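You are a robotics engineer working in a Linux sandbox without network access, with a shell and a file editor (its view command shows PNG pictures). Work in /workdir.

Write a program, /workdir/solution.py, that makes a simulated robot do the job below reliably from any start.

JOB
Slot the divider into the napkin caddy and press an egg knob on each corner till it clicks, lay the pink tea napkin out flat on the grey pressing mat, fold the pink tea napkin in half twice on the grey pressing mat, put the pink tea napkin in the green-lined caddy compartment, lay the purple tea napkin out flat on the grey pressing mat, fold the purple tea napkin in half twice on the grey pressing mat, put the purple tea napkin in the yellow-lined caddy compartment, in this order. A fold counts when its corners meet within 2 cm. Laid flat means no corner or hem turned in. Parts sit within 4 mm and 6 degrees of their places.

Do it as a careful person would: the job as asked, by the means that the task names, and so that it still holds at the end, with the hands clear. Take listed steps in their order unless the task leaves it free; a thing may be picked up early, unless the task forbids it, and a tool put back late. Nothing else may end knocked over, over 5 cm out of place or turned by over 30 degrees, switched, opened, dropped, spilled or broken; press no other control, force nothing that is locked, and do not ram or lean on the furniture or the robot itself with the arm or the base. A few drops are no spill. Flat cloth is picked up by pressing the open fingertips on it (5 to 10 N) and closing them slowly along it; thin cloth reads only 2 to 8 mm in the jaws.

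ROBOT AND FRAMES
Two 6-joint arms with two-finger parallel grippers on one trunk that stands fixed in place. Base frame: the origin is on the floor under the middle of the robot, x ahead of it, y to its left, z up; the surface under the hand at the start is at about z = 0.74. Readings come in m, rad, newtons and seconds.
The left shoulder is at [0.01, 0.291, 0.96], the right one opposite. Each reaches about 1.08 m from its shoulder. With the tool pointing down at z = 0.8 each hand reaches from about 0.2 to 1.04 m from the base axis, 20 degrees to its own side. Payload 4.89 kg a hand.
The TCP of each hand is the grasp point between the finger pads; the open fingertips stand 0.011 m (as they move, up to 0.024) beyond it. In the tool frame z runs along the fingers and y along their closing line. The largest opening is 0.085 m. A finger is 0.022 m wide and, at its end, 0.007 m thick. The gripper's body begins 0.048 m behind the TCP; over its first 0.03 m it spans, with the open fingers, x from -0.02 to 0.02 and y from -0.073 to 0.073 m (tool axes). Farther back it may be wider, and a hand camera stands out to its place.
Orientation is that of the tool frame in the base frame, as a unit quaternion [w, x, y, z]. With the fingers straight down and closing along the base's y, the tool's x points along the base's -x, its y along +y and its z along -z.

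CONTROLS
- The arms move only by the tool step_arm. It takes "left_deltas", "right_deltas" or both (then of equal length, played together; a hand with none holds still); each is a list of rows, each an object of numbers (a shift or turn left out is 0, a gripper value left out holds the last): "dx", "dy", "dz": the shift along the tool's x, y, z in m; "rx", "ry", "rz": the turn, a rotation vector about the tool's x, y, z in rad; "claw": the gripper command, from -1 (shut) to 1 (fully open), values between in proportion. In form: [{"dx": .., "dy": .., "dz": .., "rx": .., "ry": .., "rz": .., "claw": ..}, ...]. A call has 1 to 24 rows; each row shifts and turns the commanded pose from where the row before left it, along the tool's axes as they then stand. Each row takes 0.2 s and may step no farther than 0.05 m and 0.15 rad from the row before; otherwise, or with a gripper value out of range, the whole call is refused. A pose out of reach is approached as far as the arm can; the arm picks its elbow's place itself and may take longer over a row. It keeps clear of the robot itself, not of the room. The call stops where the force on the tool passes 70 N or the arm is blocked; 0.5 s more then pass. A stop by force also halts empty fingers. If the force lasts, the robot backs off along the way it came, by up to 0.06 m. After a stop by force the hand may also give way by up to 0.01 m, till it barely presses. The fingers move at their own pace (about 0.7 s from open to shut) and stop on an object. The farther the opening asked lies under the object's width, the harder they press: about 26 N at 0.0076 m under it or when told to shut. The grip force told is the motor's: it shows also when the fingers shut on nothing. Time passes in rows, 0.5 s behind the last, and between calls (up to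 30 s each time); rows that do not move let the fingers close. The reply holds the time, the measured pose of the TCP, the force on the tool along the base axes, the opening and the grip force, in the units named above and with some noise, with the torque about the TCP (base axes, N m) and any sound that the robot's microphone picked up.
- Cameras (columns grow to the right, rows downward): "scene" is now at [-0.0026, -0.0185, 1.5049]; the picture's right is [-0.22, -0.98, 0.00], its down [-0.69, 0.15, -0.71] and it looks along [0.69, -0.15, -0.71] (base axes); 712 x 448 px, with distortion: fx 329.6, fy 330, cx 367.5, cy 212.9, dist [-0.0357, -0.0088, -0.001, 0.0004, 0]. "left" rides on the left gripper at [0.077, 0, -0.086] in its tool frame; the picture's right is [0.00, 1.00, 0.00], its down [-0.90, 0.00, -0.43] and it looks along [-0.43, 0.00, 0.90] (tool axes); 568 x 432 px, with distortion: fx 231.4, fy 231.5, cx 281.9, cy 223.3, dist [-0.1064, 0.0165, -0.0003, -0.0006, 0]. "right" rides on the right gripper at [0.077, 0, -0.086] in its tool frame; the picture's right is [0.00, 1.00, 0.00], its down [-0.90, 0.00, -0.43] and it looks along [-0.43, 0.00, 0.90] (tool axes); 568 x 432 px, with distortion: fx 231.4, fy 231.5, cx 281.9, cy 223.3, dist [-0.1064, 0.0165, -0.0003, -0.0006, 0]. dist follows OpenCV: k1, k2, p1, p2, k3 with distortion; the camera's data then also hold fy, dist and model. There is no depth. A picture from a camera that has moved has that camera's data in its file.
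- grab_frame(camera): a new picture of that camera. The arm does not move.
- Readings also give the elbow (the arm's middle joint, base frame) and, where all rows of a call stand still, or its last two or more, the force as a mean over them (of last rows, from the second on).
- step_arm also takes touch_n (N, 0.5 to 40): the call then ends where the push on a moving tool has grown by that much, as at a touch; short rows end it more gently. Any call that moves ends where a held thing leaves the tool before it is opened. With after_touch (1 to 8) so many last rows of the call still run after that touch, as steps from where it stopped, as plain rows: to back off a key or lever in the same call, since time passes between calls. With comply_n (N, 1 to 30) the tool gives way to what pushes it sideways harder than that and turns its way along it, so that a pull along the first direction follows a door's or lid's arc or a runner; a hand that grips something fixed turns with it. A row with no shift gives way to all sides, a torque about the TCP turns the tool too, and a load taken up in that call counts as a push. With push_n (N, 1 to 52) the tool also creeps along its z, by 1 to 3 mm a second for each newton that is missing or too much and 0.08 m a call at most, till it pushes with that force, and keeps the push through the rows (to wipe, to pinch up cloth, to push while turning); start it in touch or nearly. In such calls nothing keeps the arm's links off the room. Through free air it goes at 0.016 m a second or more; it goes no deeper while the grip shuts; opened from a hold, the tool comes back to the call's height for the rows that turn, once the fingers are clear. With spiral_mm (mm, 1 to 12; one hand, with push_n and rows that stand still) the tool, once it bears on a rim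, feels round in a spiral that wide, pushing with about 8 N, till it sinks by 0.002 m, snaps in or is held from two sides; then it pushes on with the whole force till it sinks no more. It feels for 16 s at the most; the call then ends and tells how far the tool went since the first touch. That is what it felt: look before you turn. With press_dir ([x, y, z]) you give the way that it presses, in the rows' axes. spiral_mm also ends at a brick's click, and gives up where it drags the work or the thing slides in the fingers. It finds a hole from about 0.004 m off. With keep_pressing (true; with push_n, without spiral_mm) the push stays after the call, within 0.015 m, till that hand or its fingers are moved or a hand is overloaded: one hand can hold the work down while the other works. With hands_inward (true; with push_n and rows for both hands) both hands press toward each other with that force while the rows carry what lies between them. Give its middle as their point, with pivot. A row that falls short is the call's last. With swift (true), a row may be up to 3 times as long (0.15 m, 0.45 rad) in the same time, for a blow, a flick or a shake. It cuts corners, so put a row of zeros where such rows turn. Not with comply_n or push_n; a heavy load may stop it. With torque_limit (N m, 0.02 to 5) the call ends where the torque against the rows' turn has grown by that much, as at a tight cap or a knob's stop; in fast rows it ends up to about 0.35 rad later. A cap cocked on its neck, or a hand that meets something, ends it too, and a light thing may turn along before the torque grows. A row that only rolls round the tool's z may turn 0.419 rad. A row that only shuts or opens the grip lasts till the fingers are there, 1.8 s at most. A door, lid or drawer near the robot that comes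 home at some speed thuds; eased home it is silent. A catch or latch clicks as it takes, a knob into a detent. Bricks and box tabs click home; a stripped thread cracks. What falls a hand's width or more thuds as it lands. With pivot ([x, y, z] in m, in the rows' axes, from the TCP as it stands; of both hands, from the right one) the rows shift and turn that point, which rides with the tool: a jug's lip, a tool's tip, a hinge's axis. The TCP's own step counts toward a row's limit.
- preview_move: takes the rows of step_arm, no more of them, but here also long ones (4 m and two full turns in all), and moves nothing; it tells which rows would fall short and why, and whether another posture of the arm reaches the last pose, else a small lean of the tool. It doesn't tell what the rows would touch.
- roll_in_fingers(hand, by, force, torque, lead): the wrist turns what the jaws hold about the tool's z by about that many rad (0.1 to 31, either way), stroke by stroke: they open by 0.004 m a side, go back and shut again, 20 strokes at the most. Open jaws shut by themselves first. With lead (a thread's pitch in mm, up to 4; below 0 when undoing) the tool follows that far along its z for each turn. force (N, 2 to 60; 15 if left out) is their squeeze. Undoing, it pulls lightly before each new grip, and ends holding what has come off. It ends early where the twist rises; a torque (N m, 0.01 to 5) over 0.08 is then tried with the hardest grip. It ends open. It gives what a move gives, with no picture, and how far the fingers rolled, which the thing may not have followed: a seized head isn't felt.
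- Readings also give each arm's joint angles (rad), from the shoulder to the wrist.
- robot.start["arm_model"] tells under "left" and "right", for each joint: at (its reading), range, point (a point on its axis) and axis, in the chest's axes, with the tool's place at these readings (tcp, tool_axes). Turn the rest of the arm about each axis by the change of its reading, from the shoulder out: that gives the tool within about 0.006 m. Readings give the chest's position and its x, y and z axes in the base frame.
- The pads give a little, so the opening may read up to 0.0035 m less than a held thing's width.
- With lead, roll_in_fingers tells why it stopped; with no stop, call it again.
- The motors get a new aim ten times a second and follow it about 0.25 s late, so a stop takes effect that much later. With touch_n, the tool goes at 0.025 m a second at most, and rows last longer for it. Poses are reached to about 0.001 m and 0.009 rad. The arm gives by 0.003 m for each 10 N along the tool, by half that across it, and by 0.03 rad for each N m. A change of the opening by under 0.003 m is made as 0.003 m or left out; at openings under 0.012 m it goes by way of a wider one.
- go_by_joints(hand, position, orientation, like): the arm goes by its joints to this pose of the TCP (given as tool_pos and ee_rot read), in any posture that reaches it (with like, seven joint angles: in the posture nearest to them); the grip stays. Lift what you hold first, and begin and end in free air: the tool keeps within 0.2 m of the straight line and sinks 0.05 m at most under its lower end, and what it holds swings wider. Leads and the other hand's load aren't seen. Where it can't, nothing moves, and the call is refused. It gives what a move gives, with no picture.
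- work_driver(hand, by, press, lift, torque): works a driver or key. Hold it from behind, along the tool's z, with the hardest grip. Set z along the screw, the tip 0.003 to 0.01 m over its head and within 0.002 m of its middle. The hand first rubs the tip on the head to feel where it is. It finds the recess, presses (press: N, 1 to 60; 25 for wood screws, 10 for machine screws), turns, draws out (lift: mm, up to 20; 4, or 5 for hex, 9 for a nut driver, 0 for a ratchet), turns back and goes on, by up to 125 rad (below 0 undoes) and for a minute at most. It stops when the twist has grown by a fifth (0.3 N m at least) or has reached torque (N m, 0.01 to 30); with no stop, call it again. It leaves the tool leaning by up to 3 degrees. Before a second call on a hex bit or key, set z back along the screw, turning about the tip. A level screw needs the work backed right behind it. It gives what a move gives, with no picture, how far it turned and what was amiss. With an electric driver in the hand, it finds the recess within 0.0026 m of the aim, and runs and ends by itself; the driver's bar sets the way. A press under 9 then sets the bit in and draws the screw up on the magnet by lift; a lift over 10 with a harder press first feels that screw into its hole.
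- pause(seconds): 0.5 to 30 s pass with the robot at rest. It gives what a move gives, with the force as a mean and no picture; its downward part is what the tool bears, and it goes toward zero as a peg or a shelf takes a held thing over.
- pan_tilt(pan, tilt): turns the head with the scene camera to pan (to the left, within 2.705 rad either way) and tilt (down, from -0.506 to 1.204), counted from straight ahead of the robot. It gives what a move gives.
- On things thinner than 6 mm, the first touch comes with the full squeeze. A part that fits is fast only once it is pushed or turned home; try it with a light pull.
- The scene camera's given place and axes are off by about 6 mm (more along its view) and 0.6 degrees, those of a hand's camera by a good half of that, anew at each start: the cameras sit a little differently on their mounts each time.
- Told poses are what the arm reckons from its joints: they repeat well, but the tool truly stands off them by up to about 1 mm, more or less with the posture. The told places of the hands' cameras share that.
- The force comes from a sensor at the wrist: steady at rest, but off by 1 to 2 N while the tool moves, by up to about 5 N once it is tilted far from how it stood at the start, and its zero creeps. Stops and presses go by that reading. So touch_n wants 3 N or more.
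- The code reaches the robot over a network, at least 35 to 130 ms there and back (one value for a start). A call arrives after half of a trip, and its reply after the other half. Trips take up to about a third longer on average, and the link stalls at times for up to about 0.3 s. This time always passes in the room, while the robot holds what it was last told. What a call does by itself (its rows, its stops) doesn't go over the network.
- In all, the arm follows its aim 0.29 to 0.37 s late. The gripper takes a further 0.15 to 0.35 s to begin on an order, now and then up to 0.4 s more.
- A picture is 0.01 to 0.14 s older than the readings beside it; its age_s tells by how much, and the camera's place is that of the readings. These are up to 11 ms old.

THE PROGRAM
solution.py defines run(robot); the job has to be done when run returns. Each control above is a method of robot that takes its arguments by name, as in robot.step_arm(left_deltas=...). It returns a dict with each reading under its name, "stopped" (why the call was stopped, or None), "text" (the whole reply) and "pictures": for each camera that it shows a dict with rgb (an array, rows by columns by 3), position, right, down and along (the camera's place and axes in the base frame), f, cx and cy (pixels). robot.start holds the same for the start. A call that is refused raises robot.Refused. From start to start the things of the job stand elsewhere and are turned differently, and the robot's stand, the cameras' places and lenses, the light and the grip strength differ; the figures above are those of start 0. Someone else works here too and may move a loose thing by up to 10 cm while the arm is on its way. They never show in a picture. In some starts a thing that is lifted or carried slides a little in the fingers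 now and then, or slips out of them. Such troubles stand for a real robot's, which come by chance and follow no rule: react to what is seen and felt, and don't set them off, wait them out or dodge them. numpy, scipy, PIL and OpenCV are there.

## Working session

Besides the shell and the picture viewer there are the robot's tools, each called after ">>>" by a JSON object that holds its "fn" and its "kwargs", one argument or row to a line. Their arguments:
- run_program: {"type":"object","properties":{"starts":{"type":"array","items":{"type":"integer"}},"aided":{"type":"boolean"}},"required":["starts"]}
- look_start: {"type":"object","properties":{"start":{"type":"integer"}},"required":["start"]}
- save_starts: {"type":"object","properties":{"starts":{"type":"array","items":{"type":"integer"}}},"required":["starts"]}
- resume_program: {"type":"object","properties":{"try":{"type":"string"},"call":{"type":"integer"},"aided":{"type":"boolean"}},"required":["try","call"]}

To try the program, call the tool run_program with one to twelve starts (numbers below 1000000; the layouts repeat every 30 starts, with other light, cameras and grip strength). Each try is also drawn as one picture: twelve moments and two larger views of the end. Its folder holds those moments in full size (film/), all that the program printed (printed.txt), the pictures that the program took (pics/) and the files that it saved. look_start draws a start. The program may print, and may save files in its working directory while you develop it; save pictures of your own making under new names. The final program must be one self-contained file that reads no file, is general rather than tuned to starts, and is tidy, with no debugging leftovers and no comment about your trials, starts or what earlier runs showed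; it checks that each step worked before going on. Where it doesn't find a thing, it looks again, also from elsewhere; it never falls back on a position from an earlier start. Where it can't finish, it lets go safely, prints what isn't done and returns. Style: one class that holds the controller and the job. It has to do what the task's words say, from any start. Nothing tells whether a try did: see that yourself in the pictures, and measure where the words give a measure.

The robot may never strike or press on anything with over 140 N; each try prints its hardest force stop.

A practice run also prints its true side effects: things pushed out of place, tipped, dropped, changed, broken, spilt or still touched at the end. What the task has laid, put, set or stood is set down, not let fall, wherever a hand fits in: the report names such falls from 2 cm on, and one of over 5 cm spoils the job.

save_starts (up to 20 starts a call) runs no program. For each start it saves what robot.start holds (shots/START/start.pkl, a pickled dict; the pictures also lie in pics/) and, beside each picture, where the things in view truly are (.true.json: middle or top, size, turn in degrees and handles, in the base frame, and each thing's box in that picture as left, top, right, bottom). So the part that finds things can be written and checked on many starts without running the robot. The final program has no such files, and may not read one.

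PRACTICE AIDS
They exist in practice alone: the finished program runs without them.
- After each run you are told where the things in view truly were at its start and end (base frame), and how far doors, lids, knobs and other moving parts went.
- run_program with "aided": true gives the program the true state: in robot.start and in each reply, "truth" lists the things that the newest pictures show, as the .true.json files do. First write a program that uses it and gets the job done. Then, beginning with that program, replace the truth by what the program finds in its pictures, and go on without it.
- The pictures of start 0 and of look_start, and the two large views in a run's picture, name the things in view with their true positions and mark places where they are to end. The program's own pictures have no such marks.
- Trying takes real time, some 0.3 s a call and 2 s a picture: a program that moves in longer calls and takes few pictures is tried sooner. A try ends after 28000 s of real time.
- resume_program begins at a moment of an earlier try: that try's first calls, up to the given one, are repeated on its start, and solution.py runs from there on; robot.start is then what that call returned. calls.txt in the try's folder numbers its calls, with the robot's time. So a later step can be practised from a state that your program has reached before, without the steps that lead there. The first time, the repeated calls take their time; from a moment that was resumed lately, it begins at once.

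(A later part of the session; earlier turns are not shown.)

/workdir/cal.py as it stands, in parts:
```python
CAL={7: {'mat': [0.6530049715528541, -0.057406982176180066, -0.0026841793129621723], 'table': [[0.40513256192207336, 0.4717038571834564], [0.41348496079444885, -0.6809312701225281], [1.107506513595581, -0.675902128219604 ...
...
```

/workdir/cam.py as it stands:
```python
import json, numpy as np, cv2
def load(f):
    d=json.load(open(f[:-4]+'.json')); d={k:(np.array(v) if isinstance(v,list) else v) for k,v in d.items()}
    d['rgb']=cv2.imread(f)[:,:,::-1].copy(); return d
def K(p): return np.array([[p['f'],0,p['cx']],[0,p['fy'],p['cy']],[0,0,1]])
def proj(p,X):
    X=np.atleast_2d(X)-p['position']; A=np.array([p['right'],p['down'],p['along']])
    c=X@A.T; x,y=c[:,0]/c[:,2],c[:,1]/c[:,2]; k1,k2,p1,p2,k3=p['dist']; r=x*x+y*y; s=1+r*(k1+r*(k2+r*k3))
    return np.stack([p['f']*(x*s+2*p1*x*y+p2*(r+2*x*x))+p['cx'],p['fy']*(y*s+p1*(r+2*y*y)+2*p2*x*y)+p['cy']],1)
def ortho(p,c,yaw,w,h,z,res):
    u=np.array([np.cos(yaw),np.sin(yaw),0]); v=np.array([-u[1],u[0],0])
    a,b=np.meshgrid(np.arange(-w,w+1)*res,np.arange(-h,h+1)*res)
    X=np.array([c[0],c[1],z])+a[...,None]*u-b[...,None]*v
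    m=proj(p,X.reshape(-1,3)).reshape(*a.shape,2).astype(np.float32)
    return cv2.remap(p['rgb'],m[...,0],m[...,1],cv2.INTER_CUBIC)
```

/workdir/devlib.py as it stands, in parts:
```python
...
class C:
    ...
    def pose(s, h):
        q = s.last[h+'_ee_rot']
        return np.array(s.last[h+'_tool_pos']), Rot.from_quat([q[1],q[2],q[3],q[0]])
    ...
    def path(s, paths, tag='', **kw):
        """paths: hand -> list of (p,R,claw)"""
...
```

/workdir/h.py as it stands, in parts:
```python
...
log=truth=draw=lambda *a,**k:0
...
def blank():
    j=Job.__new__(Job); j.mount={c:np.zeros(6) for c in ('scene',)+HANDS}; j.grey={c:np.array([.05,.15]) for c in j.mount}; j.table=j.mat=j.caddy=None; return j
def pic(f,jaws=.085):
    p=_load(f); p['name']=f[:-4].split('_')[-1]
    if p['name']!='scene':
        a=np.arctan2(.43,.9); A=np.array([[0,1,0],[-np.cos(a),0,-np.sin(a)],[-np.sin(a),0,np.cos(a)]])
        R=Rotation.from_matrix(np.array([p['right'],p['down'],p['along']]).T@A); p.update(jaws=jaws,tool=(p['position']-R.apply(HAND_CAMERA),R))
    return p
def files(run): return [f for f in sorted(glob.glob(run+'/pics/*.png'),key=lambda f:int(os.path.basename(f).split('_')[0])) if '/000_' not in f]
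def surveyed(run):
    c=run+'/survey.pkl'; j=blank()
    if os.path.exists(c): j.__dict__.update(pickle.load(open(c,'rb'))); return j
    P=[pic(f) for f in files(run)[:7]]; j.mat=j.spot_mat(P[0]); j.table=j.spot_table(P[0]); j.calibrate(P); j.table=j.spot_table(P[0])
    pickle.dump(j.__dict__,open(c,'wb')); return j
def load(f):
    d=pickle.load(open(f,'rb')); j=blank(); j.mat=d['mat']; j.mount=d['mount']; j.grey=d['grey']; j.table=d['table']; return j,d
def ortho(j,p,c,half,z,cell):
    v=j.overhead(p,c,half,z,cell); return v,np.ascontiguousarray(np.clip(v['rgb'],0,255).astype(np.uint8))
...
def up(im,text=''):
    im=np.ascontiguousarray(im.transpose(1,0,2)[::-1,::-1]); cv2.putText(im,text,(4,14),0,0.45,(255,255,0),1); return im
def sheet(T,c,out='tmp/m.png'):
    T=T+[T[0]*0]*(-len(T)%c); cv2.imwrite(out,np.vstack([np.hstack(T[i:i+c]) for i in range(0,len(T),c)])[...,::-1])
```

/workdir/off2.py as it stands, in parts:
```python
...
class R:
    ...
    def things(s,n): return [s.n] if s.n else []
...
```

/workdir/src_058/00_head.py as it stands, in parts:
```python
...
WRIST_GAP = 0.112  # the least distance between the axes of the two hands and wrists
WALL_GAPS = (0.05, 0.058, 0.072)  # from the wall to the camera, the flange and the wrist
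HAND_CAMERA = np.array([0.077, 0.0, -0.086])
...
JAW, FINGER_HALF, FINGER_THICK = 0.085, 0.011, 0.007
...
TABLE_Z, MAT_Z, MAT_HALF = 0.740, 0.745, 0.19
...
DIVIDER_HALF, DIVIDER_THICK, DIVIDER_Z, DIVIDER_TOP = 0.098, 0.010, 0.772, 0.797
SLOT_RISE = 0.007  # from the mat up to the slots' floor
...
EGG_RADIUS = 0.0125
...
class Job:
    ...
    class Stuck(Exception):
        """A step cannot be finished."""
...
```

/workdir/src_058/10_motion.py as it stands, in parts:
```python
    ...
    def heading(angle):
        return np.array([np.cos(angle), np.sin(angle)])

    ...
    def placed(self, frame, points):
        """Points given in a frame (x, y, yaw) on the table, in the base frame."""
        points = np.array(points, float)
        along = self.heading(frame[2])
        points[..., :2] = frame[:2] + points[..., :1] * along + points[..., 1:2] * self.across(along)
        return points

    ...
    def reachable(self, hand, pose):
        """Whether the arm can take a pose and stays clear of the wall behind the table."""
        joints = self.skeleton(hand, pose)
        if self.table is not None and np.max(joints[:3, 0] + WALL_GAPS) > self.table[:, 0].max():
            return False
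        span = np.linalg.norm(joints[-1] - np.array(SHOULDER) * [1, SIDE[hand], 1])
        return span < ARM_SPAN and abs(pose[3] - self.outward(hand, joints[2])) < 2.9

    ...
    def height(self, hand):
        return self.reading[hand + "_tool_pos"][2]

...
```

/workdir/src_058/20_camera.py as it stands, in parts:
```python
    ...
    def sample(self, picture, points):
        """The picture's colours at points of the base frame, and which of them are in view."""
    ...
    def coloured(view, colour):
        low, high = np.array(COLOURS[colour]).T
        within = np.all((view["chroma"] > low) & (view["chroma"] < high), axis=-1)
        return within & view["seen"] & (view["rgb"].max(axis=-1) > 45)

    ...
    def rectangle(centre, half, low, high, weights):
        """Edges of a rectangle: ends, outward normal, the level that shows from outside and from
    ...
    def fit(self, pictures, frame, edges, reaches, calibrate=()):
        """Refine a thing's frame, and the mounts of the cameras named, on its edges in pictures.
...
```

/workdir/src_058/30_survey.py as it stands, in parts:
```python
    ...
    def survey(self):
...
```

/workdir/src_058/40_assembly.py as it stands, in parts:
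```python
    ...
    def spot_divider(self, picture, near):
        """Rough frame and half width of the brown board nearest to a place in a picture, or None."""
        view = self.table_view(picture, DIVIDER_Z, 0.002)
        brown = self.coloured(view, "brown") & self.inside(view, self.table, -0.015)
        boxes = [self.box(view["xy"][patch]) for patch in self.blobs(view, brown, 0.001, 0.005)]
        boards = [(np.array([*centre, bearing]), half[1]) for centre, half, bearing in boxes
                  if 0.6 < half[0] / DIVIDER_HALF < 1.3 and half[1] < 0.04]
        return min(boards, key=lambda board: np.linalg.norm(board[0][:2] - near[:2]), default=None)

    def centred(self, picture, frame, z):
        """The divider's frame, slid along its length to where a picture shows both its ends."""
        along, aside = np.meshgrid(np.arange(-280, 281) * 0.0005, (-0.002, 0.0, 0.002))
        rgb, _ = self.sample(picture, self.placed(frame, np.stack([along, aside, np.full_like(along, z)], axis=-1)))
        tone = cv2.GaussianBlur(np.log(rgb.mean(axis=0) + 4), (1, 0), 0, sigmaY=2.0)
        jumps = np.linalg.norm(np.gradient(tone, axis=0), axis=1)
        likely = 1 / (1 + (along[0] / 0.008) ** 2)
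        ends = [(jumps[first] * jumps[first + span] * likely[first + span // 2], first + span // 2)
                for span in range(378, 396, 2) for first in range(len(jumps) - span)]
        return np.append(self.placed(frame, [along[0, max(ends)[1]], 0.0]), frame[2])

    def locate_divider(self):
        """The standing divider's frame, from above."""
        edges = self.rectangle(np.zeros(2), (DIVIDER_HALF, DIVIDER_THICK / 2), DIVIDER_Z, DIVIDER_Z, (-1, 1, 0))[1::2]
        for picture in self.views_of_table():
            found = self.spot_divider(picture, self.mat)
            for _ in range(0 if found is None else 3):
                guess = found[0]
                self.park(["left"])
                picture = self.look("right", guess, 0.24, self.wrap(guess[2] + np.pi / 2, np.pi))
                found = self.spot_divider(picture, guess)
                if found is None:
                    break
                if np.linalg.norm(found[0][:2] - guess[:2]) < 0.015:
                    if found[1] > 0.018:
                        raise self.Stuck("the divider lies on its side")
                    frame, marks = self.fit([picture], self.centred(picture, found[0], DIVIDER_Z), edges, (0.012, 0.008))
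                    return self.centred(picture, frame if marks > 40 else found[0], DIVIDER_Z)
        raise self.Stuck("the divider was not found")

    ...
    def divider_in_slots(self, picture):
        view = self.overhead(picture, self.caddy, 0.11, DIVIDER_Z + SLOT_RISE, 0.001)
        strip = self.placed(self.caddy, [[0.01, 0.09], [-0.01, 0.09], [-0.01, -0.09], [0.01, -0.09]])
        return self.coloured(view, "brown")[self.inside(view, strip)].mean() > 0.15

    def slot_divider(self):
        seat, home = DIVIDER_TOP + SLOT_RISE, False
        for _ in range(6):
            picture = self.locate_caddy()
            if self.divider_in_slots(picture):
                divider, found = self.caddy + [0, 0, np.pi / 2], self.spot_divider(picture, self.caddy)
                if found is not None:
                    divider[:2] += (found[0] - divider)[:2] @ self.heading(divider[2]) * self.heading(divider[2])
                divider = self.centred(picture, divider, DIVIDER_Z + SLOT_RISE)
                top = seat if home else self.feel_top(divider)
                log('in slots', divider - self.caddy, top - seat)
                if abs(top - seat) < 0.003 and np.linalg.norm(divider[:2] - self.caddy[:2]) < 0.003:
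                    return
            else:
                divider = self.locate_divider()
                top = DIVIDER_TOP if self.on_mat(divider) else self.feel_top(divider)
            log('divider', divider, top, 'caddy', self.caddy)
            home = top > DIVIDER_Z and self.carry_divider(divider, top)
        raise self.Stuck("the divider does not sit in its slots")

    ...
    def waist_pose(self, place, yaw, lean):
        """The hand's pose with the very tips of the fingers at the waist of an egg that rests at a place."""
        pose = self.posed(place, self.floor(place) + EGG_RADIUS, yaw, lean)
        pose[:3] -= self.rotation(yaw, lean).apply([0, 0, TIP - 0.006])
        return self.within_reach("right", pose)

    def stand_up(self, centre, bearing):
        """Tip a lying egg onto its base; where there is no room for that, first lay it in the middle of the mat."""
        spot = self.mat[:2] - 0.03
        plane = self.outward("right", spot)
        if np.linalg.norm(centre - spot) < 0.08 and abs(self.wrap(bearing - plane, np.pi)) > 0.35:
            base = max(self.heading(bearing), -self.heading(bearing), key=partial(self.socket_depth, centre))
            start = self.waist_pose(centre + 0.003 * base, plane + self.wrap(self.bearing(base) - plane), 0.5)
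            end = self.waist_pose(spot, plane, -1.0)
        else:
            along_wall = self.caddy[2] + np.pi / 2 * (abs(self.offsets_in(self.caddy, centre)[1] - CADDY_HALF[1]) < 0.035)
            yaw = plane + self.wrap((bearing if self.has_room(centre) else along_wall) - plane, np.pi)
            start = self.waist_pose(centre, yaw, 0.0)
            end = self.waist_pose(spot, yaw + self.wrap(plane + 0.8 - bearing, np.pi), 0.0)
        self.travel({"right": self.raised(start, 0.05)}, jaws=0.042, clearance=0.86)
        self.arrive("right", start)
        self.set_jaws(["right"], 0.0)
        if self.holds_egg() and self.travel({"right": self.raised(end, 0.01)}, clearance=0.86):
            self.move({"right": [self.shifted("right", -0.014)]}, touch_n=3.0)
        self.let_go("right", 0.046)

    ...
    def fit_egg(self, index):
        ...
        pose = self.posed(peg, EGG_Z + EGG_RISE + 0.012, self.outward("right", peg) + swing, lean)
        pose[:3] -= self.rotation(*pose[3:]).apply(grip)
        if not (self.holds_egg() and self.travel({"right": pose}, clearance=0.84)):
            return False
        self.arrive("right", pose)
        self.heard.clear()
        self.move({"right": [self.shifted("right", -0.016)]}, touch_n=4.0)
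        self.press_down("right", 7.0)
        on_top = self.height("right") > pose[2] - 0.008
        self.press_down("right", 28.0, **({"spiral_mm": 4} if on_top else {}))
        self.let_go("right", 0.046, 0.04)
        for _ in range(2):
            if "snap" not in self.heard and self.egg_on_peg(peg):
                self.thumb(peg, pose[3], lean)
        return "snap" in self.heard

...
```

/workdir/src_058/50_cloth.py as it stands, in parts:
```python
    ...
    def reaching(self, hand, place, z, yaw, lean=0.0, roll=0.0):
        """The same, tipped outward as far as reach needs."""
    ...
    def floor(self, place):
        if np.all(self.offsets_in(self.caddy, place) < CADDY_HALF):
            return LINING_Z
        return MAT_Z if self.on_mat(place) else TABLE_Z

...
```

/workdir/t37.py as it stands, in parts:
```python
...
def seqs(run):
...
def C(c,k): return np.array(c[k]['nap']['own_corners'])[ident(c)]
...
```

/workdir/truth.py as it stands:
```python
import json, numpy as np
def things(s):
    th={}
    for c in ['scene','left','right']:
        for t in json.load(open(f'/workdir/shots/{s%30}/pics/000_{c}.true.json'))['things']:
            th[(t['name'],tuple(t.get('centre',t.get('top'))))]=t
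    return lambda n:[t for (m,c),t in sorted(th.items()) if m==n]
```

```bash
cd /workdir && ls runs/058_start97/pics/*.png | sed -n 14,30p | xargs -n1 basename | tr '\n' ' '; cat mont.py; cat h.py | head -40
```

```text
028_right.png 031_right.png 046_right.png 061_right.png 077_right.png 095_right.png 112_right.png 131_scene.png import sys, cv2, numpy as np
# usage: mont.py out cols scale files...
out, cols, sc = sys.argv[1], int(sys.argv[2]), float(sys.argv[3])
ims=[]
for f in sys.argv[4:]:
    crop=None
    if ':' in f:
        f,c=f.split(':'); crop=[int(x) for x in c.split(',')]
    im=cv2.imread(f)
    if crop: im=im[crop[1]:crop[3],crop[0]:crop[2]]
    im=cv2.resize(im,None,fx=sc,fy=sc,interpolation=cv2.INTER_CUBIC if sc>1 else cv2.INTER_AREA)
    cv2.putText(im,f.split('/')[-1][:-4],(4,14),0,0.5,(0,255,255),1)
    ims.append(im)
H=max(i.shape[0] for i in ims); W=max(i.shape[1] for i in ims)
rows=(len(ims)+cols-1)//cols
M=np.zeros((H*rows,W*cols,3),np.uint8)
for k,i in enumerate(ims):
    M[k//cols*H:k//cols*H+i.shape[0],k%cols*W:k%cols*W+i.shape[1]]=i
cv2.imwrite(out,M)
# offline harness: real source + saved pictures
import sys,pickle,numpy as np,cv2,glob,os,json
from cam import load as _load
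from truth import things
np.set_printoptions(precision=4, suppress=True, linewidth=170)
log=truth=draw=lambda *a,**k:0
exec(''.join(open(f).read() for f in sorted(glob.glob('/workdir/src/*.py'))))
def blank():
    j=Job.__new__(Job); j.mount={c:np.zeros(6) for c in ('scene',)+HANDS}; j.grey={c:np.array([.05,.15]) for c in j.mount}; j.table=j.mat=j.caddy=None; return j
def pic(f,jaws=.085):
    p=_load(f); p['name']=f[:-4].split('_')[-1]
    if p['name']!='scene':
        a=np.arctan2(.43,.9); A=np.array([[0,1,0],[-np.cos(a),0,-np.sin(a)],[-np.sin(a),0,np.cos(a)]])
        R=Rotation.from_matrix(np.array([p['right'],p['down'],p['along']]).T@A); p.update(jaws=jaws,tool=(p['position']-R.apply(HAND_CAMERA),R))
    return p
def files(run): return [f for f in sorted(glob.glob(run+'/pics/*.png'),key=lambda f:int(os.path.basename(f).split('_')[0])) if '/000_' not in f]
def surveyed(run):
    c=run+'/survey.pkl'; j=blank()
    if os.path.exists(c): j.__dict__.update(pickle.load(open(c,'rb'))); return j
    P=[pic(f) for f in files(run)[:7]]; j.mat=j.spot_mat(P[0]); j.table=j.spot_table(P[0]); j.calibrate(P); j.table=j.spot_table(P[0])
    pickle.dump(j.__dict__,open(c,'wb')); return j
def load(f):
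    d=pickle.load(open(f,'rb')); j=blank(); j.mat=d['mat']; j.mount=d['mount']; j.grey=d['grey']; j.table=d['table']; return j,d
def ortho(j,p,c,half,z,cell):
    v=j.overhead(p,c,half,z,cell); return v,np.ascontiguousarray(np.clip(v['rgb'],0,255).astype(np.uint8))
def px(v,p): return tuple(np.round((np.array(p[:2])-v['xy'][0,0])/v['cell']).astype(int).tolist())
def up(im,text=''):
    im=np.ascontiguousarray(im.transpose(1,0,2)[::-1,::-1]); cv2.putText(im,text,(4,14),0,0.45,(255,255,0),1); return im
def sheet(T,c,out='tmp/m.png'):
    T=T+[T[0]*0]*(-len(T)%c); cv2.imwrite(out,np.vstack([np.hstack(T[i:i+c]) for i in range(0,len(T),c)])[...,::-1])
```

```bash
cd /workdir && cat > t48.py <<'E'
from h import *
run='runs/058_start97'; j=surveyed(run); j.caddy=np.array([.704,-.4064,.232]); T=[]
for n in ('046','061','077'):
    p=pic(run+'/pics/%s_right.png'%n); f=j.spot_divider(p,j.caddy); print(f)
    v,im=ortho(j,p,j.caddy,.16,DIVIDER_Z+SLOT_RISE,.0008); T.append(up(im,n))
    m=j.coloured(v,'brown'); im2=im.copy(); im2[m]=(0,0,255); T.append(up(im2))
sheet(T,4)
E
python3 t48.py
```

```text
(array([ 0.7059, -0.41  ,  1.8045]), np.float64(0.004956673830747604))
(array([ 0.7106, -0.4296,  1.8019]), np.float64(0.0050388723611831665))
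(array([ 0.6998, -0.385 ,  1.8105]), np.float64(0.0047490643337368965))
```

View /workdir/tmp/m.png

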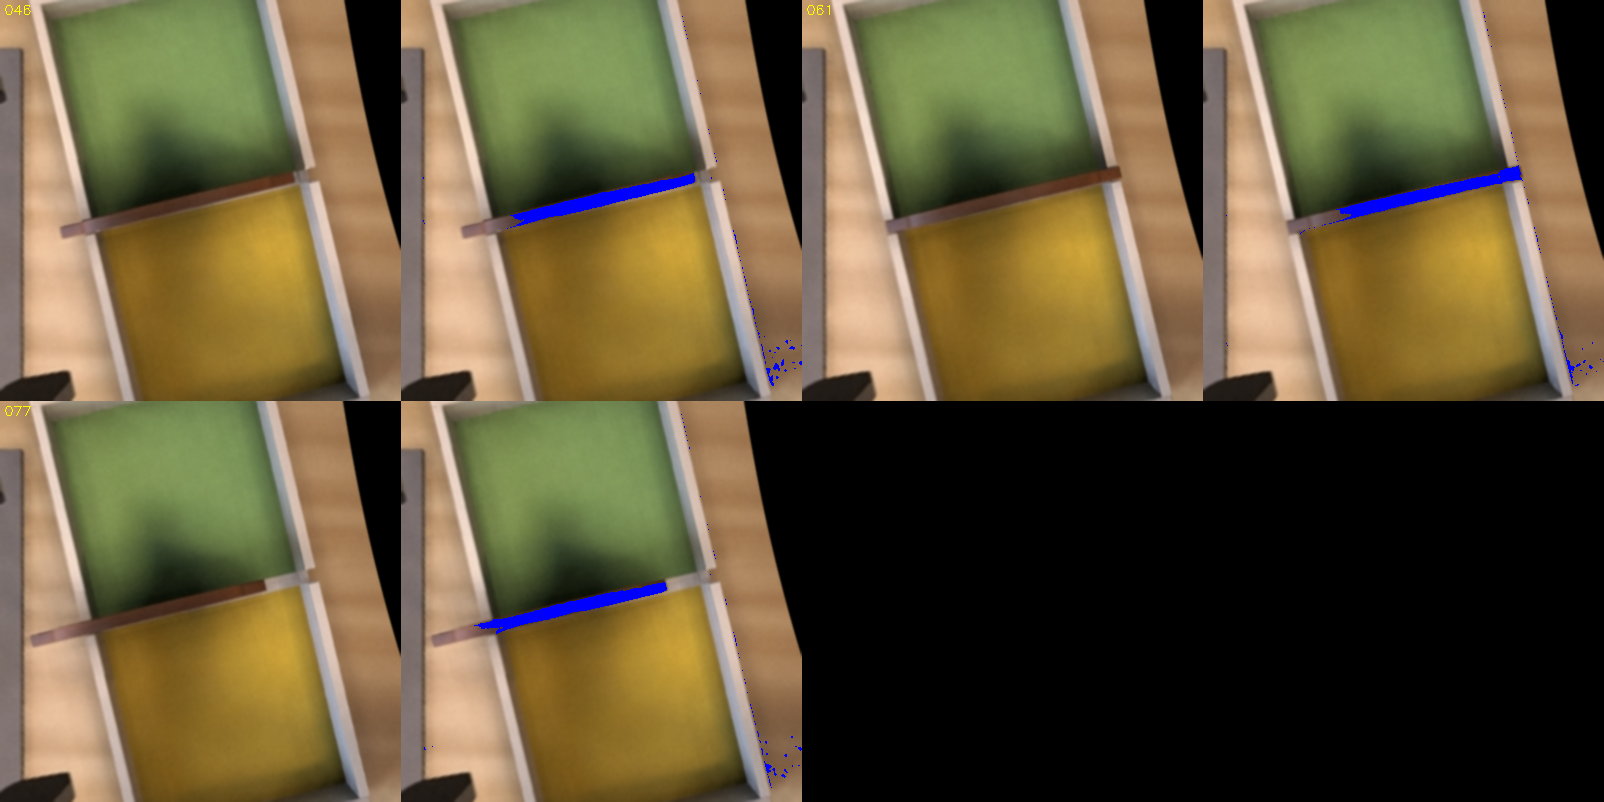

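```bash
cd /workdir && python3 - <<'E'
import re
p='src/40_assembly.py'; s=open(p).read()
s=s.replace('''        """Rough frame and half width of the brown board nearest to a place in a picture, or None."""''','''        """Rough frame and half sides of the brown board nearest to a place in a picture, or None."""''')
s=s.replace("boards = [(np.array([*centre, bearing]), half[1]) for centre, half, bearing in boxes\n                  if 0.6 <","boards = [(np.array([*centre, bearing]), half) for centre, half, bearing in boxes\n                  if 0.5 <")
s=s.replace('''    def centred(self, picture, frame, z):
        """The divider's frame, slid along its length to where a picture shows both its ends."""
        along, aside = np.meshgrid(np.arange(-280, 281) * 0.0005,''','''    def centred(self, picture, frame, z, shown=DIVIDER_HALF):
        """The divider's frame, slid along its length to where a picture shows both its ends.
        The less of it shows brown, as under glare, the farther they are looked for."""
        along, aside = np.meshgrid(np.arange(-320, 321) * 0.0005,''')
s=s.replace("likely = 1 / (1 + (along[0] / 0.008) ** 2)","likely = 1 / (1 + (np.maximum(np.abs(along[0]) - max(DIVIDER_HALF - shown, 0.0), 0.0) / 0.008) ** 2)")
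s=s.replace('''                    if found[1] > 0.018:
                        raise self.Stuck("the divider lies on its side")
                    frame, marks = self.fit([picture], self.centred(picture, found[0], DIVIDER_Z), edges, (0.012, 0.008))
                    return self.centred(picture, frame if marks > 40 else found[0], DIVIDER_Z)''','''                    if found[1][1] > 0.018:
                        raise self.Stuck("the divider lies on its side")
                    rough = self.centred(picture, found[0], DIVIDER_Z, found[1][0])
                    frame, marks = self.fit([picture], rough, edges, (0.012, 0.008))
                    return self.centred(picture, frame, DIVIDER_Z) if marks > 40 else rough''')
s=s.replace('''                if found is not None:
                    divider[:2] += (found[0] - divider)[:2] @ self.heading(divider[2]) * self.heading(divider[2])
                divider = self.centred(picture, divider, DIVIDER_Z + SLOT_RISE)''','''                frame, half = found or (divider, [DIVIDER_HALF / 2])
                divider[:2] += (frame - divider)[:2] @ self.heading(divider[2]) * self.heading(divider[2])
                divider = self.centred(picture, divider, DIVIDER_Z + SLOT_RISE, half[0])''')
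s=s.replace('on_top = self.height("right") > pose[2] - 0.008','on_top = self.height("right") > pose[2] - 0.0102')
s=s.replace('''            start = self.waist_pose(centre, yaw, 0.0)
''','''            start = self.reaching("right", centre, self.floor(centre) + EGG_RADIUS - 0.006, yaw)
''')
open(p,'w').write(s)
p='src/10_motion.py'; s=open(p).read()
s=s.replace('''        if self.table is not None and np.max(joints[:3, 0] + WALL_GAPS) > self.table[:, 0].max():
''','''        jaws = pose[0] + JAW / 2 * abs(np.sin(pose[3]))
        if self.table is not None and np.max(np.append(jaws, joints[:3, 0]) + WALL_GAPS) > self.table[:, 0].max():
''')
open(p,'w').write(s)
p='src/00_head.py'; s=open(p).read()
s=s.replace("WALL_GAPS = (0.05, 0.058, 0.072)  # from the wall to the camera, the flange and the wrist","WALL_GAPS = (0.03, 0.05, 0.058, 0.072)  # from the wall to the jaws, the camera, the flange and the wrist")
open(p,'w').write(s)
E
cat truth.py | head -20; ls shots | head -40 | tr '\n' ' '; grep -h "^CAL" runs/058_start91/log.txt | cut -c1-300; head -c 600 runs/058_start91/calls.txt; ls runs/058_start91/pics | grep true | head
```

```text
import json, numpy as np
def things(s):
    th={}
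    for c in ['scene','left','right']:
        for t in json.load(open(f'/workdir/shots/{s%30}/pics/000_{c}.true.json'))['things']:
            th[(t['name'],tuple(t.get('centre',t.get('top'))))]=t
    return lambda n:[t for (m,c),t in sorted(th.items()) if m==n]
0 1 10 11 12 13 14 15 16 17 18 19 2 20 21 22 23 24 25 26 27 28 29 3 4 5 6 7 8 9 CAL {'mat': [0.5530086566051732, -0.0593344327861135, -7.825030423534778e-05], 'table': [[0.9990086566051732, 0.49666556721388655], [0.9990086566051732, -0.6573344327861135], [0.3170086566051732, -0.6573344327861135], [0.3170086566051732, 0.49666556721388655]], 'caddy': [0.7345051169287404, -0.41027
1 3.1 s step_arm
2 3.3 s grab_frame
3 8.2 s step_arm
4 8.3 s grab_frame
5 12.1 s step_arm
6 12.2 s grab_frame
7 15.9 s step_arm
8 16.1 s grab_frame
9 20.1 s step_arm
10 24.4 s step_arm
11 24.5 s grab_frame
12 28.3 s step_arm
13 28.4 s grab_frame
14 32.1 s step_arm
15 32.2 s grab_frame
16 35.6 s step_arm
17 38.5 s grab_frame
18 42.8 s step_arm
19 42.9 s grab_frame
20 47.3 s step_arm
21 47.4 s grab_frame
22 51.5 s step_arm
23 51.6 s grab_frame
24 56.7 s step_arm
25 57.9 s step_arm
26 59.0 s step_arm
27 60.1 s step_arm
28 61.3 s step_arm
29 62.8 s step_arm
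30 65.8 s step_arm
31 66.9 s step_arm
32
```

```bash
cd /workdir && cat > t49.py <<'E'
from h import *
from multiprocessing import Pool
def one(run):
    s=int(run.split('start')[1]); j=surveyed(run); F=files(run); t=np.array(things(s)('caddy divider')[0]['centre'][:2]); out='%s'%run[5:]
    edges = j.rectangle(np.zeros(2), (DIVIDER_HALF, DIVIDER_THICK / 2), DIVIDER_Z, DIVIDER_Z, (-1, 1, 0))[1::2]
    L=open(run+'/log.txt').read(); m=re.search(r'caddy \[([^\]]*)\]',L); j.caddy=np.array(m.group(1).split(),float)
    k=0
    for f in F[9:15]:
        p=pic(f)
        if p['name']!='right': continue
        h=p['position'][2]-MAT_Z
        if abs(h-.24)<.012 and k==0:
            found=j.spot_divider(p,t)
            if not found: out+=' none'; continue
            rough=j.centred(p,found[0],DIVIDER_Z,found[1][0]); fr,marks=j.fit([p],rough,edges,(.012,.008)); r=j.centred(p,fr,DIVIDER_Z) if marks>40 else rough
            out+=' mat h%d e%.1f'%(1000*found[1][0],1000*(r[:2]-t)@j.heading(r[2])); k=0.5
        elif abs(h-.30)<.012 and k and j.divider_in_slots(p):
            divider, found = j.caddy + [0, 0, np.pi / 2], j.spot_divider(p, j.caddy)
            frame, half = found or (divider, [DIVIDER_HALF / 2])
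            divider[:2] += (frame - divider)[:2] @ j.heading(divider[2]) * j.heading(divider[2])
            r=j.centred(p,divider,DIVIDER_Z+SLOT_RISE,half[0]); r2=j.centred(p,j.caddy + [0, 0, np.pi / 2],DIVIDER_Z+SLOT_RISE,.049)
            out+=' slot h%d e%.1f (%.1f)'%(1000*half[0],1000*(r-j.caddy)[:2]@j.heading(r[2]),1000*(r2-j.caddy)[:2]@j.heading(r[2]))
    return out
import re
with Pool(8) as P: print('\n'.join(P.map(one,sorted(glob.glob('runs/05[3478]_start*')))))
E
nproc; time python3 t49.py
```

```text
2multiprocessing.pool.RemoteTraceback: 
"""
Traceback (most recent call last):
  File "/workdir/t49.py", line 4, in one
    s=int(run.split('start')[1]); j=surveyed(run); F=files(run); t=np.array(things(s)('caddy divider')[0]['centre'][:2]); out='%s'%run[5:]
                                    ~~~~~~~~^^^^^
  File "/workdir/h.py", line 20, in surveyed
    P=[pic(f) for f in files(run)[:7]]; j.mat=j.spot_mat(P[0]); j.table=j.spot_table(P[0]); j.calibrate(P); j.table=j.spot_table(P[0])
                                                                        ~~~~~~~~~~~~^^^^^^
  File "<string>", line 535, in spot_table
  File "<string>", line 367, in overhead
TypeError: 'NoneType' object is not subscriptable
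"""

The above exception was the direct cause of the following exception:

Traceback (most recent call last):
  File "/workdir/t49.py", line 25, in <module>
    with Pool(8) as P: print('\n'.join(P.map(one,sorted(glob.glob('runs/05[3478]_start*')))))
                                       ~~~~~^^^^^^^^^^^^^^^^^^^^^^^^^^^^^^^^^^^^^^^^^^^^^^^
TypeError: 'NoneType' object is not subscriptable

real	1m59.489s
user	3m43.610s
sys	0m9.065s
```

```bash
cd /workdir && for r in runs/058_start91 runs/058_start96 runs/054_start66; do ls $r/pics/*.png | wc -l; ls $r/pics/*.png | xargs -n1 basename | sort -n | head -16 | tr '\n' ' '; echo; done; python3 - <<'E'
s=open('/workdir/t49.py').read()
s=s.replace("j=surveyed(run); F=files(run);","""F=files(run); L=open(run+'/log.txt').read(); m=re.search(r'^CAL (.*)$',L,re.M)
    if m:
        c=eval(m.group(1)); j=blank(); j.mat=np.array(c['mat']); j.table=np.array(c['table']); j.mount={k:np.array(v) for k,v in c['mount'].items()}; j.grey={k:np.array(v) for k,v in c['grey'].items()}
    elif os.path.exists(run+'/survey.pkl'): j=surveyed(run)
    else: return run
    F=[f for f in F if 25<int(os.path.basename(f).split('_')[0])<65];""").replace("F[9:15]","F").replace("Pool(8)","Pool(2)")
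open('/workdir/t49.py','w').write(s)
E
time python3 t49.py
```

```text
96
000_left.png 000_right.png 000_scene.png 002_scene.png 004_left.png 007_left.png 010_left.png 014_right.png 016_right.png 019_right.png 021_scene.png 023_right.png 026_scene.png 028_right.png 050_right.png 052_right.png 
71
000_left.png 000_right.png 000_scene.png 002_scene.png 004_left.png 007_left.png 010_left.png 014_right.png 016_right.png 019_right.png 021_scene.png 023_right.png 026_scene.png 028_right.png 048_right.png 051_right.png 
86
000_left.png 000_right.png 000_scene.png 002_scene.png 004_left.png 007_left.png 009_left.png 013_right.png 016_right.png 018_right.png 021_scene.png 023_right.png 026_scene.png 028_right.png 047_right.png 050_right.png 
053_start61 mat h95 e-0.3
053_start62 mat h81 e0.6 slot h95 e0.7 (0.5)
053_start63 mat h94 e0.1 slot h99 e-1.1 (-1.5)
053_start64 mat h94 e-0.6 slot h79 e-0.0 (0.0)
053_start65 mat h71 e-0.1 slot h98 e-0.2 (0.0)
053_start68 mat h93 e-0.6 slot h74 e0.0 (0.0)
053_start73 mat h94 e-0.6 slot h49 e49.0 (49.0)
053_start78 mat h78 e0.5 slot h83 e0.1 (0.5)
053_start80 mat h94 e0.2 slot h83 e1.8 (1.5)
053_start84 mat h80 e1.6 slot h71 e-1.4 (-1.5)
053_start88 mat h94 e1.3 slot h76 e-0.8 (-0.5)
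053_start90 mat h94 e1.5 slot h79 e-1.4 (-1.5)
054_start66 mat h95 e1.0 slot h82 e0.7 (0.5)
054_start67 mat h80 e0.9 slot h78 e17.4 (-51.0)
054_start69 mat h94 e-0.4 slot h87 e-0.7 (-1.0)
054_start70 mat h89 e0.9 slot h98 e-1.1 (-1.0)
054_start71 mat h90 e0.4 slot h76 e0.5 (0.5)
054_start72 mat h94 e0.8 slot h49 e-0.5 (-0.5)
054_start74 mat h91 e0.5 slot h98 e-0.9 (-0.5) slot h98 e-0.6 (-1.0)
054_start75 mat h95 e0.1 slot h78 e-0.1 (0.0)
054_start76 mat h49 e-0.6 slot h98 e1.2 (1.0)
054_start77 mat h95 e-0.5 slot h80 e0.8 (1.0)
054_start79 mat h94 e-0.9
054_start81 mat h89 e-0.5 slot h99 e0.0 (0.0)
057_start114 mat h91 e0.6 slot h85 e-0.1 (0.0)
057_start144 mat h92 e0.2 slot h82 e1.0 (0.5)
058_start100 mat h78 e0.1 slot h98 e-0.1 (-0.5)
058_start101 mat h80 e-0.2 slot h79 e0.1 (0.0)
058_start102 mat h94 e0.0 slot h49 e-0.5 (-0.5)
058_start91 mat h95 e-1.4 slot h49 e1.0 (1.0)
058_start92 mat h93 e0.7 slot h86 e-1.3 (-1.5)
058_start93 mat h95 e-0.1 slot h49 e-2.0 (-2.0) slot h49 e-1.5 (-1.5)
058_start94 mat h94 e4.0 slot h98 e0.1 (0.0)
058_start95 mat h75 e-0.6 slot h81 e0.2 (0.5)
058_start96 mat h95 e-1.2 slot h98 e0.1 (0.0)
058_start97 mat h74 e1.2 slot h73 e19.1 (19.0) slot h74 e-43.5 (-44.0)
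058_start98 mat h93 e-0.6 slot h49 e-56.0 (-56.0)
058_start99 mat h95 e0.6 slot h85 e-0.0 (0.0)
real	0m17.285s
user	0m27.317s
sys	0m4.616s
```

```bash
cd /workdir && python3 - <<'E'
p='src/40_assembly.py'; s=open(p).read()
old=s[s.index("                divider, found = self.caddy + [0, 0, np.pi / 2]"):s.index("                top = seat if home")]
s=s.replace(old,'''                divider = np.append(self.placed(self.caddy, [0.0, self.overhang(picture)]), self.caddy[2] + np.pi / 2)
                divider = self.centred(picture, divider, DIVIDER_Z + SLOT_RISE)
''')
s=s.replace('''    def slot_divider(self):''','''    def overhang(self, picture):
        """How far the slotted divider sticks out of the caddy, to its left or right."""
        out, aside = np.meshgrid(np.arange(0.002, 0.07, 0.001), (0.0, -0.011, 0.011))
        gains = {0.0: 0.0}
        for sign in (1, -1):
            points = np.stack([aside, sign * (DIVIDER_HALF + out), np.full_like(out, DIVIDER_Z + SLOT_RISE)], axis=-1)
            tone = np.log(self.sample(picture, self.placed(self.caddy, points))[0] + 4)
            gains.update(zip(sign * out[0], np.cumsum(np.linalg.norm(tone[1:] - tone[0], axis=-1).min(axis=0) - 0.15)))
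        return max(gains, key=gains.get)

    def slot_divider(self):''')
open(p,'w').write(s)
s=open('t49.py').read()
a=s.index("            divider, found ="); b=s.index("    return out")
s=s[:a]+'''            o=j.overhang(p); r=j.centred(p,np.append(j.placed(j.caddy,[0,o]),j.caddy[2]+np.pi/2),DIVIDER_Z+SLOT_RISE)
            out+=' slot o%.0f e%.1f'%(1000*o,1000*(r-j.caddy)[:2]@j.heading(r[2]))
'''+s[b:]
s=s.replace("<65]","<(120 if s==97 else 65)]")
open('t49.py','w').write(s)
E
python3 t49.py | awk '{printf "%s; ", $0} END {print ""}' | sed 's/_start/_/g; s/mat h[0-9]* e[-0-9.]*//g'
```

```text
053_61 ; 053_62  slot o0 e0.5; 053_63  slot o0 e-1.5; 053_64  slot o0 e0.0; 053_65  slot o-22 e0.0; 053_68  slot o0 e0.0; 053_73  slot o-9 e-4.5; 053_78  slot o0 e0.5; 053_80  slot o43 e54.5; 053_84  slot o0 e-1.5; 053_88  slot o0 e-0.5; 053_90  slot o0 e-1.5; 054_66  slot o0 e0.5; 054_67  slot o15 e17.5; 054_69  slot o0 e-0.5; 054_70  slot o0 e-1.0; 054_71  slot o17 e0.5; 054_72  slot o0 e-0.5; 054_74  slot o0 e-0.5 slot o6 e-0.5; 054_75  slot o0 e0.0; 054_76  slot o0 e1.0; 054_77  slot o0 e1.0; 054_79 ; 054_81  slot o0 e0.0; 057_114  slot o0 e0.0; 057_144  slot o0 e0.5; 058_100  slot o0 e-0.5; 058_101  slot o0 e0.0; 058_102  slot o0 e-0.5; 058_91  slot o0 e1.0; 058_92  slot o0 e-1.5; 058_93  slot o0 e-2.0 slot o0 e-1.5; 058_94  slot o0 e0.0; 058_95  slot o-25 e0.5; 058_96  slot o0 e0.0; 058_97  slot o17 e19.0 slot o0 e-1.0 slot o49 e46.0 slot o-2 e-3.5 slot o51 e45.5; 058_98  slot o0 e2.0; 058_99  slot o0 e0.0; 
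```

```bash
cd /workdir && grep -H "in slots" runs/053_start{73,80}/log.txt runs/054_start67/log.txt | cut -c1-100; cat > t48.py <<'E'
from h import *
import re
T=[]
for run,lo in (('runs/053_start73',40),('runs/054_start67',40),('runs/058_start95',40),('runs/054_start71',40)):
    L=open(run+'/log.txt').read(); c=eval(re.search(r'^CAL (.*)$',L,re.M).group(1)); j=blank(); j.mat=np.array(c['mat']); j.table=np.array(c['table']); j.mount={k:np.array(v) for k,v in c['mount'].items()}; j.grey={k:np.array(v) for k,v in c['grey'].items()}
    j.caddy=np.array(re.search(r'caddy \[([^\]]*)\]',L).group(1).split(),float)
    f=[f for f in files(run) if int(os.path.basename(f).split('_')[0])>lo][0]
    v,im=ortho(j,pic(f),j.caddy,.16,DIVIDER_Z+SLOT_RISE,.0008); T.append(up(im,f[5:]))
sheet(T,4)
E
python3 t48.py
```

```text
runs/053_start73/log.txt:in slots [-0.0002  0.001   1.5708] 0.0
runs/053_start80/log.txt:in slots [ 0.0001 -0.0021  1.5708] 0.0
runs/054_start67/log.txt:in slots [-0.004   0.0166  1.5708] 0.0
runs/054_start67/log.txt:in slots [ 0.0002 -0.001   1.5708] 0.0
```

View /workdir/tmp/m.png

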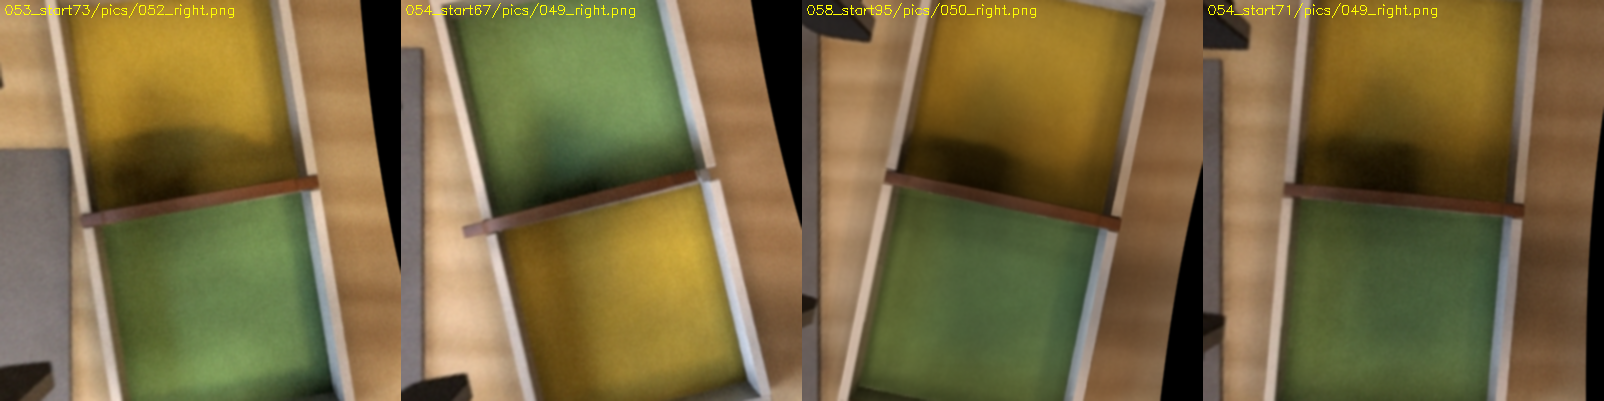

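```bash
cd /workdir && sed -i 's/min(axis=0) - 0.15)))/min(axis=0) - 0.35)))/' src/40_assembly.py && python3 t49.py | awk '{printf "%s; ", $0} END {print ""}' | sed 's/_start/_/g; s/mat h[0-9]* e[-0-9.]*//g'
cat > t50.py <<'E'
from t37 import *
# per-sheet corner offsets in the quarter's own frame: u toward crest, v toward spine
def frame(P,X):
    c,(w,h),a=cv2.minAreaRect(P['outline'].astype(np.float32)); a=np.radians(a); c=np.array(c); m=X[:,:2].mean(0)
    ax=[np.array([np.cos(a+k*np.pi/2),np.sin(a+k*np.pi/2)]) for k in range(4)]
    return sorted(ax,key=lambda v:-(c-m)@v)[:2]
R=[];S=[]
for c in seqs(sys.argv[1]):
    if 'fold2' not in c or not c['fold2']['nap']: continue
    X=C(c,'fold2'); L=''.join(c['lines']); hand=re.search(r'STEP fold_second (\w+)',L).group(1)
    if hand=='None': continue
    Ps=[pickle.load(open(c['d']+'/d%02d.pkl'%int(l.split()[1]),'rb')) for l in c['lines'] if l.startswith('SEE') and l.split()[3] in('fold2','stow')]
    A=frame(Ps[0],X); u,v=sorted(A,key=lambda a:-a[0]); hd=np.sign(u[0]*v[1]-u[1]*v[0])
    order=[0,1,2,3] if hand=='right' else [3,2,1,0]
    def loc(X,u,v): Y=X[order]; Y=Y-Y.mean(0); return np.r_[Y[:,:2]@u,Y[:,:2]@v],X[order][:,2],1000*np.linalg.norm(Y[:,None]-Y,axis=2).max()
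    a,z,F=loc(X,u,v); bites=re.findall(r'BITE (?:fold2|stow).*',L); b=' '.join('/'.join(re.findall(r'\(([-\d.]+),',l)) for l in bites)
    s='%3s#%2d %s u %s v %s z %s F%2d'%(c['d'][14:],Ps[0]['n'],hand[0],r(a[:4]),r(a[4:]),r(z-.745),F); R.append(a)
    if 'stow' in c and c['stow']['nap']:
        X2=C(c,'stow'); A=frame(c['stow'],X2); u2,v2=A if np.sign(A[0][0]*A[1][1]-A[0][1]*A[1][0])==hd else A[::-1]
        a2,z2,F2=loc(X2,u2,v2); s+=' | du %s dv %s z %s F%2d'%(r((a2-a)[:4]),r((a2-a)[4:]),r(z2-.748),F2); S.append(a2-a)
    print(s,b)
print(r(np.median(R,0)),'|',r(np.std(R,0))); print(r(np.median(S,0)),'|',r(np.std(S,0)))
E
python3 t50.py 058
```

```text
053_61 ; 053_62  slot o0 e0.5; 053_63  slot o0 e-1.5; 053_64  slot o0 e0.0; 053_65  slot o0 e0.0; 053_68  slot o0 e0.0; 053_73  slot o0 e-1.0; 053_78  slot o0 e0.5; 053_80  slot o0 e1.5; 053_84  slot o0 e-1.5; 053_88  slot o0 e-0.5; 053_90  slot o0 e-1.5; 054_66  slot o0 e0.5; 054_67  slot o14 e17.5; 054_69  slot o0 e-0.5; 054_70  slot o0 e-1.0; 054_71  slot o0 e0.5; 054_72  slot o0 e-0.5; 054_74  slot o0 e-0.5 slot o0 e-0.5; 054_75  slot o0 e0.0; 054_76  slot o0 e1.0; 054_77  slot o0 e1.0; 054_79 ; 054_81  slot o0 e0.0; 057_114  slot o0 e0.0; 057_144  slot o0 e0.5; 058_100  slot o0 e-0.5; 058_101  slot o0 e0.0; 058_102  slot o0 e-0.5; 058_91  slot o0 e1.0; 058_92  slot o0 e-1.5; 058_93  slot o0 e-2.0 slot o0 e-1.5; 058_94  slot o0 e0.0; 058_95  slot o0 e0.5; 058_96  slot o0 e0.0; 058_97  slot o16 e19.0 slot o0 e-1.0 slot o40 e45.5 slot o-2 e-3.5 slot o39 e42.5; 058_98  slot o0 e2.0; 058_99  slot o0 e0.0; Traceback (most recent call last):
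  File "/workdir/t50.py", line 17, in <module>
    s='%3s#%2d %s u %s v %s z %s F%2d'%(c['d'][14:],Ps[0]['n'],hand[0],r(a[:4]),r(a[4:]),r(z-.745),F); R.append(a)
                                                    ~~~~~^^^^^
KeyError: 'n'
```

```bash
cd /workdir; sed -i "s/Ps\[0\]\['n'\]/c['fold2']['n']/" t50.py && python3 t50.py 058
```

```text
100#11 l u  10  -5  -3  -2 v  -3 -10   7   5 z   3  10   6  20 F22 | du  -9  -4  -1  14 dv  -2   4   7  -9 z   3  16  12  20 F25 4.8/2.3 2.1
100#28 l u  10  -4  -5   0 v  -2  -5   2   4 z   6   8   4  14 F15 | du -10  -4  -4  18 dv   5   4   4 -13 z   7  12   7  12 F32 2.3/2.7 2.7
100#45 l u   2  -4  -4   6 v   2   1  -2  -2 z   1   4   3  12 F13 | du  -6  -4  -3  12 dv  -3  -1   2   1 z   1   5   8  11 F26 7.6/3.6 2.3
101#13 l u   6  -2  -1  -2 v  10  -8  -5   2 z   1   3   9   6 F19 | du  -6  -8  -1  14 dv   1   4   1  -7 z   1   4  11  10 F22 2.4/2.7 2.4
101#30 l u   8  -6  -8   7 v   0   4   1  -6 z   1   6   9   7 F18 | du  -1  -1   1   0 dv  -3   0   1   2 z   1   6   9   8 F16 2.4/4.4 2.7
101#49 l u   2  -3  -4   4 v   0   2  -4   2 z   1   3   9   7 F11 | du  -6   0   2   4 dv  -1  -2   1   2 z   1   5  12   7 F14 2.4/4.0 2.4
102#20 l u   8  -7  -5   4 v -17  17  18 -18 z   1   1   2   4 F37 1.5/2.7
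102#57 l u   3  -2  -3   1 v  -6  -8   1  14 z   1   1  14  16 F26 2.7/3.2
 91#13 l u   9  -2  -5  -2 v   5  -5  -1   2 z   1   1   4  11 F16 | du  -6   1   3   2 dv  -3   0   2   1 z   1   3   6  13 F12 2.5/3.9 2.8
 91#43 l u   3  -7   2   3 v  -2  12  -6  -5 z   1   0   9   9 F21 7.3/2.8
 92#20 l u   5  -2  -3  -1 v  -6  -6   5   7 z   1   2   9  10 F17 | du  -7   2   0   6 dv   0   0   0   0 z   2   3  10  11 F17 3.2/3.6 2.9
 92#37 l u   3   0  -4   0 v   2   4  -6  -1 z   0   9   3  12 F12 | du  -4  -1  -2   7 dv  -4   0   0   3 z   1   9   9  12 F15 7.6/4.0 2.9
 93#14 l u   5   1  -3  -3 v   4  -3 -10   9 z   1   9   8   9 F19 4.1/2.7
 93#33 l u   6   1  -6  -2 v  -2  -1  -6   8 z   1   4   5  20 F22 | du -10  -3   2  11 dv   0  -1   1   0 z   1   7  10  20 F25 2.4/4.9 2.4
 95#14 l u  12   0 -10  -1 v  -6  -2   6   1 z   1   6   5   7 F25 | du  -3  -5   1   7 dv   2   3   1  -7 z   0   6   7   7 F22 1.9/2.4 2.4
 95#36 l u   5  -2  -3   0 v   1  -7   2   4 z   1   4  13  12 F14 | du -10  -3  -2  14 dv   4   2   1  -7 z   1   6  16  10 F22 2.4/3.5 2.4
 95#58 l u   2  -3   1   0 v   5   5 -10   0 z   1   1   1  13 F15 6.7/3.5
 96#15 l u   5  -2  -5   1 v   7   2 -10   1 z   1   1   1   9 F19 | du -13   0   7   5 dv  -3   0   0   2 z   1   2   5  12 F18 2.4/2.8 8.8
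 96#31 l u   5  -2  -1  -2 v   4  -2  -3   1 z   1   1   3  10 F11 | du  -8  -6   2  12 dv   2   1   2  -5 z   1   3   5  10 F19 2.4/3.2 2.8
 98#15 l u   5   3  -8  -1 v   1  -1  -2   1 z   3   7   7   8 F13 | du  -9  -8   2  14 dv   0   1   2  -3 z   5   9  10   9 F19 2.6/8.3 2.3
 98#34 l u   5   5 -11   2 v   7   4  -6  -5 z   1   3   1   5 F20 | du  -2  -2   0   4 dv  -2  -2   2   3 z   1   2   1   5 F17 2.3/3.3 5.9
 99#16 l u   7  -3  -9   5 v  -5   1   5  -1 z   1   2   2   7 F18 | du -10   0   6   5 dv   4  -1  -3   0 z   2   5   6   9 F14 2.7/3.4 1.9
 99#37 l u   8  -1  -4  -3 v  -1  -2   0   3 z   1   4   7   7 F13 | du -10  -8  -5  23 dv   2   4   5 -11 z   1   9  10   1 F33 1.9/2.7 1.5
 99#56 l u  13  -7  -4  -2 v  11   2  -7  -6 z   1   3   1   7 F25 | du  -8  -5   7   6 dv   1  -2   1  -1 z   1   5   1   6 F20 3.0/4.6 2.3
  5  -2  -4   0   1  -1  -2   1 |   3   3   3   3   6   6   6   6
 -8  -3   1   7   0   0   1   0 |   3   3   3   6   3   2   2   5
```

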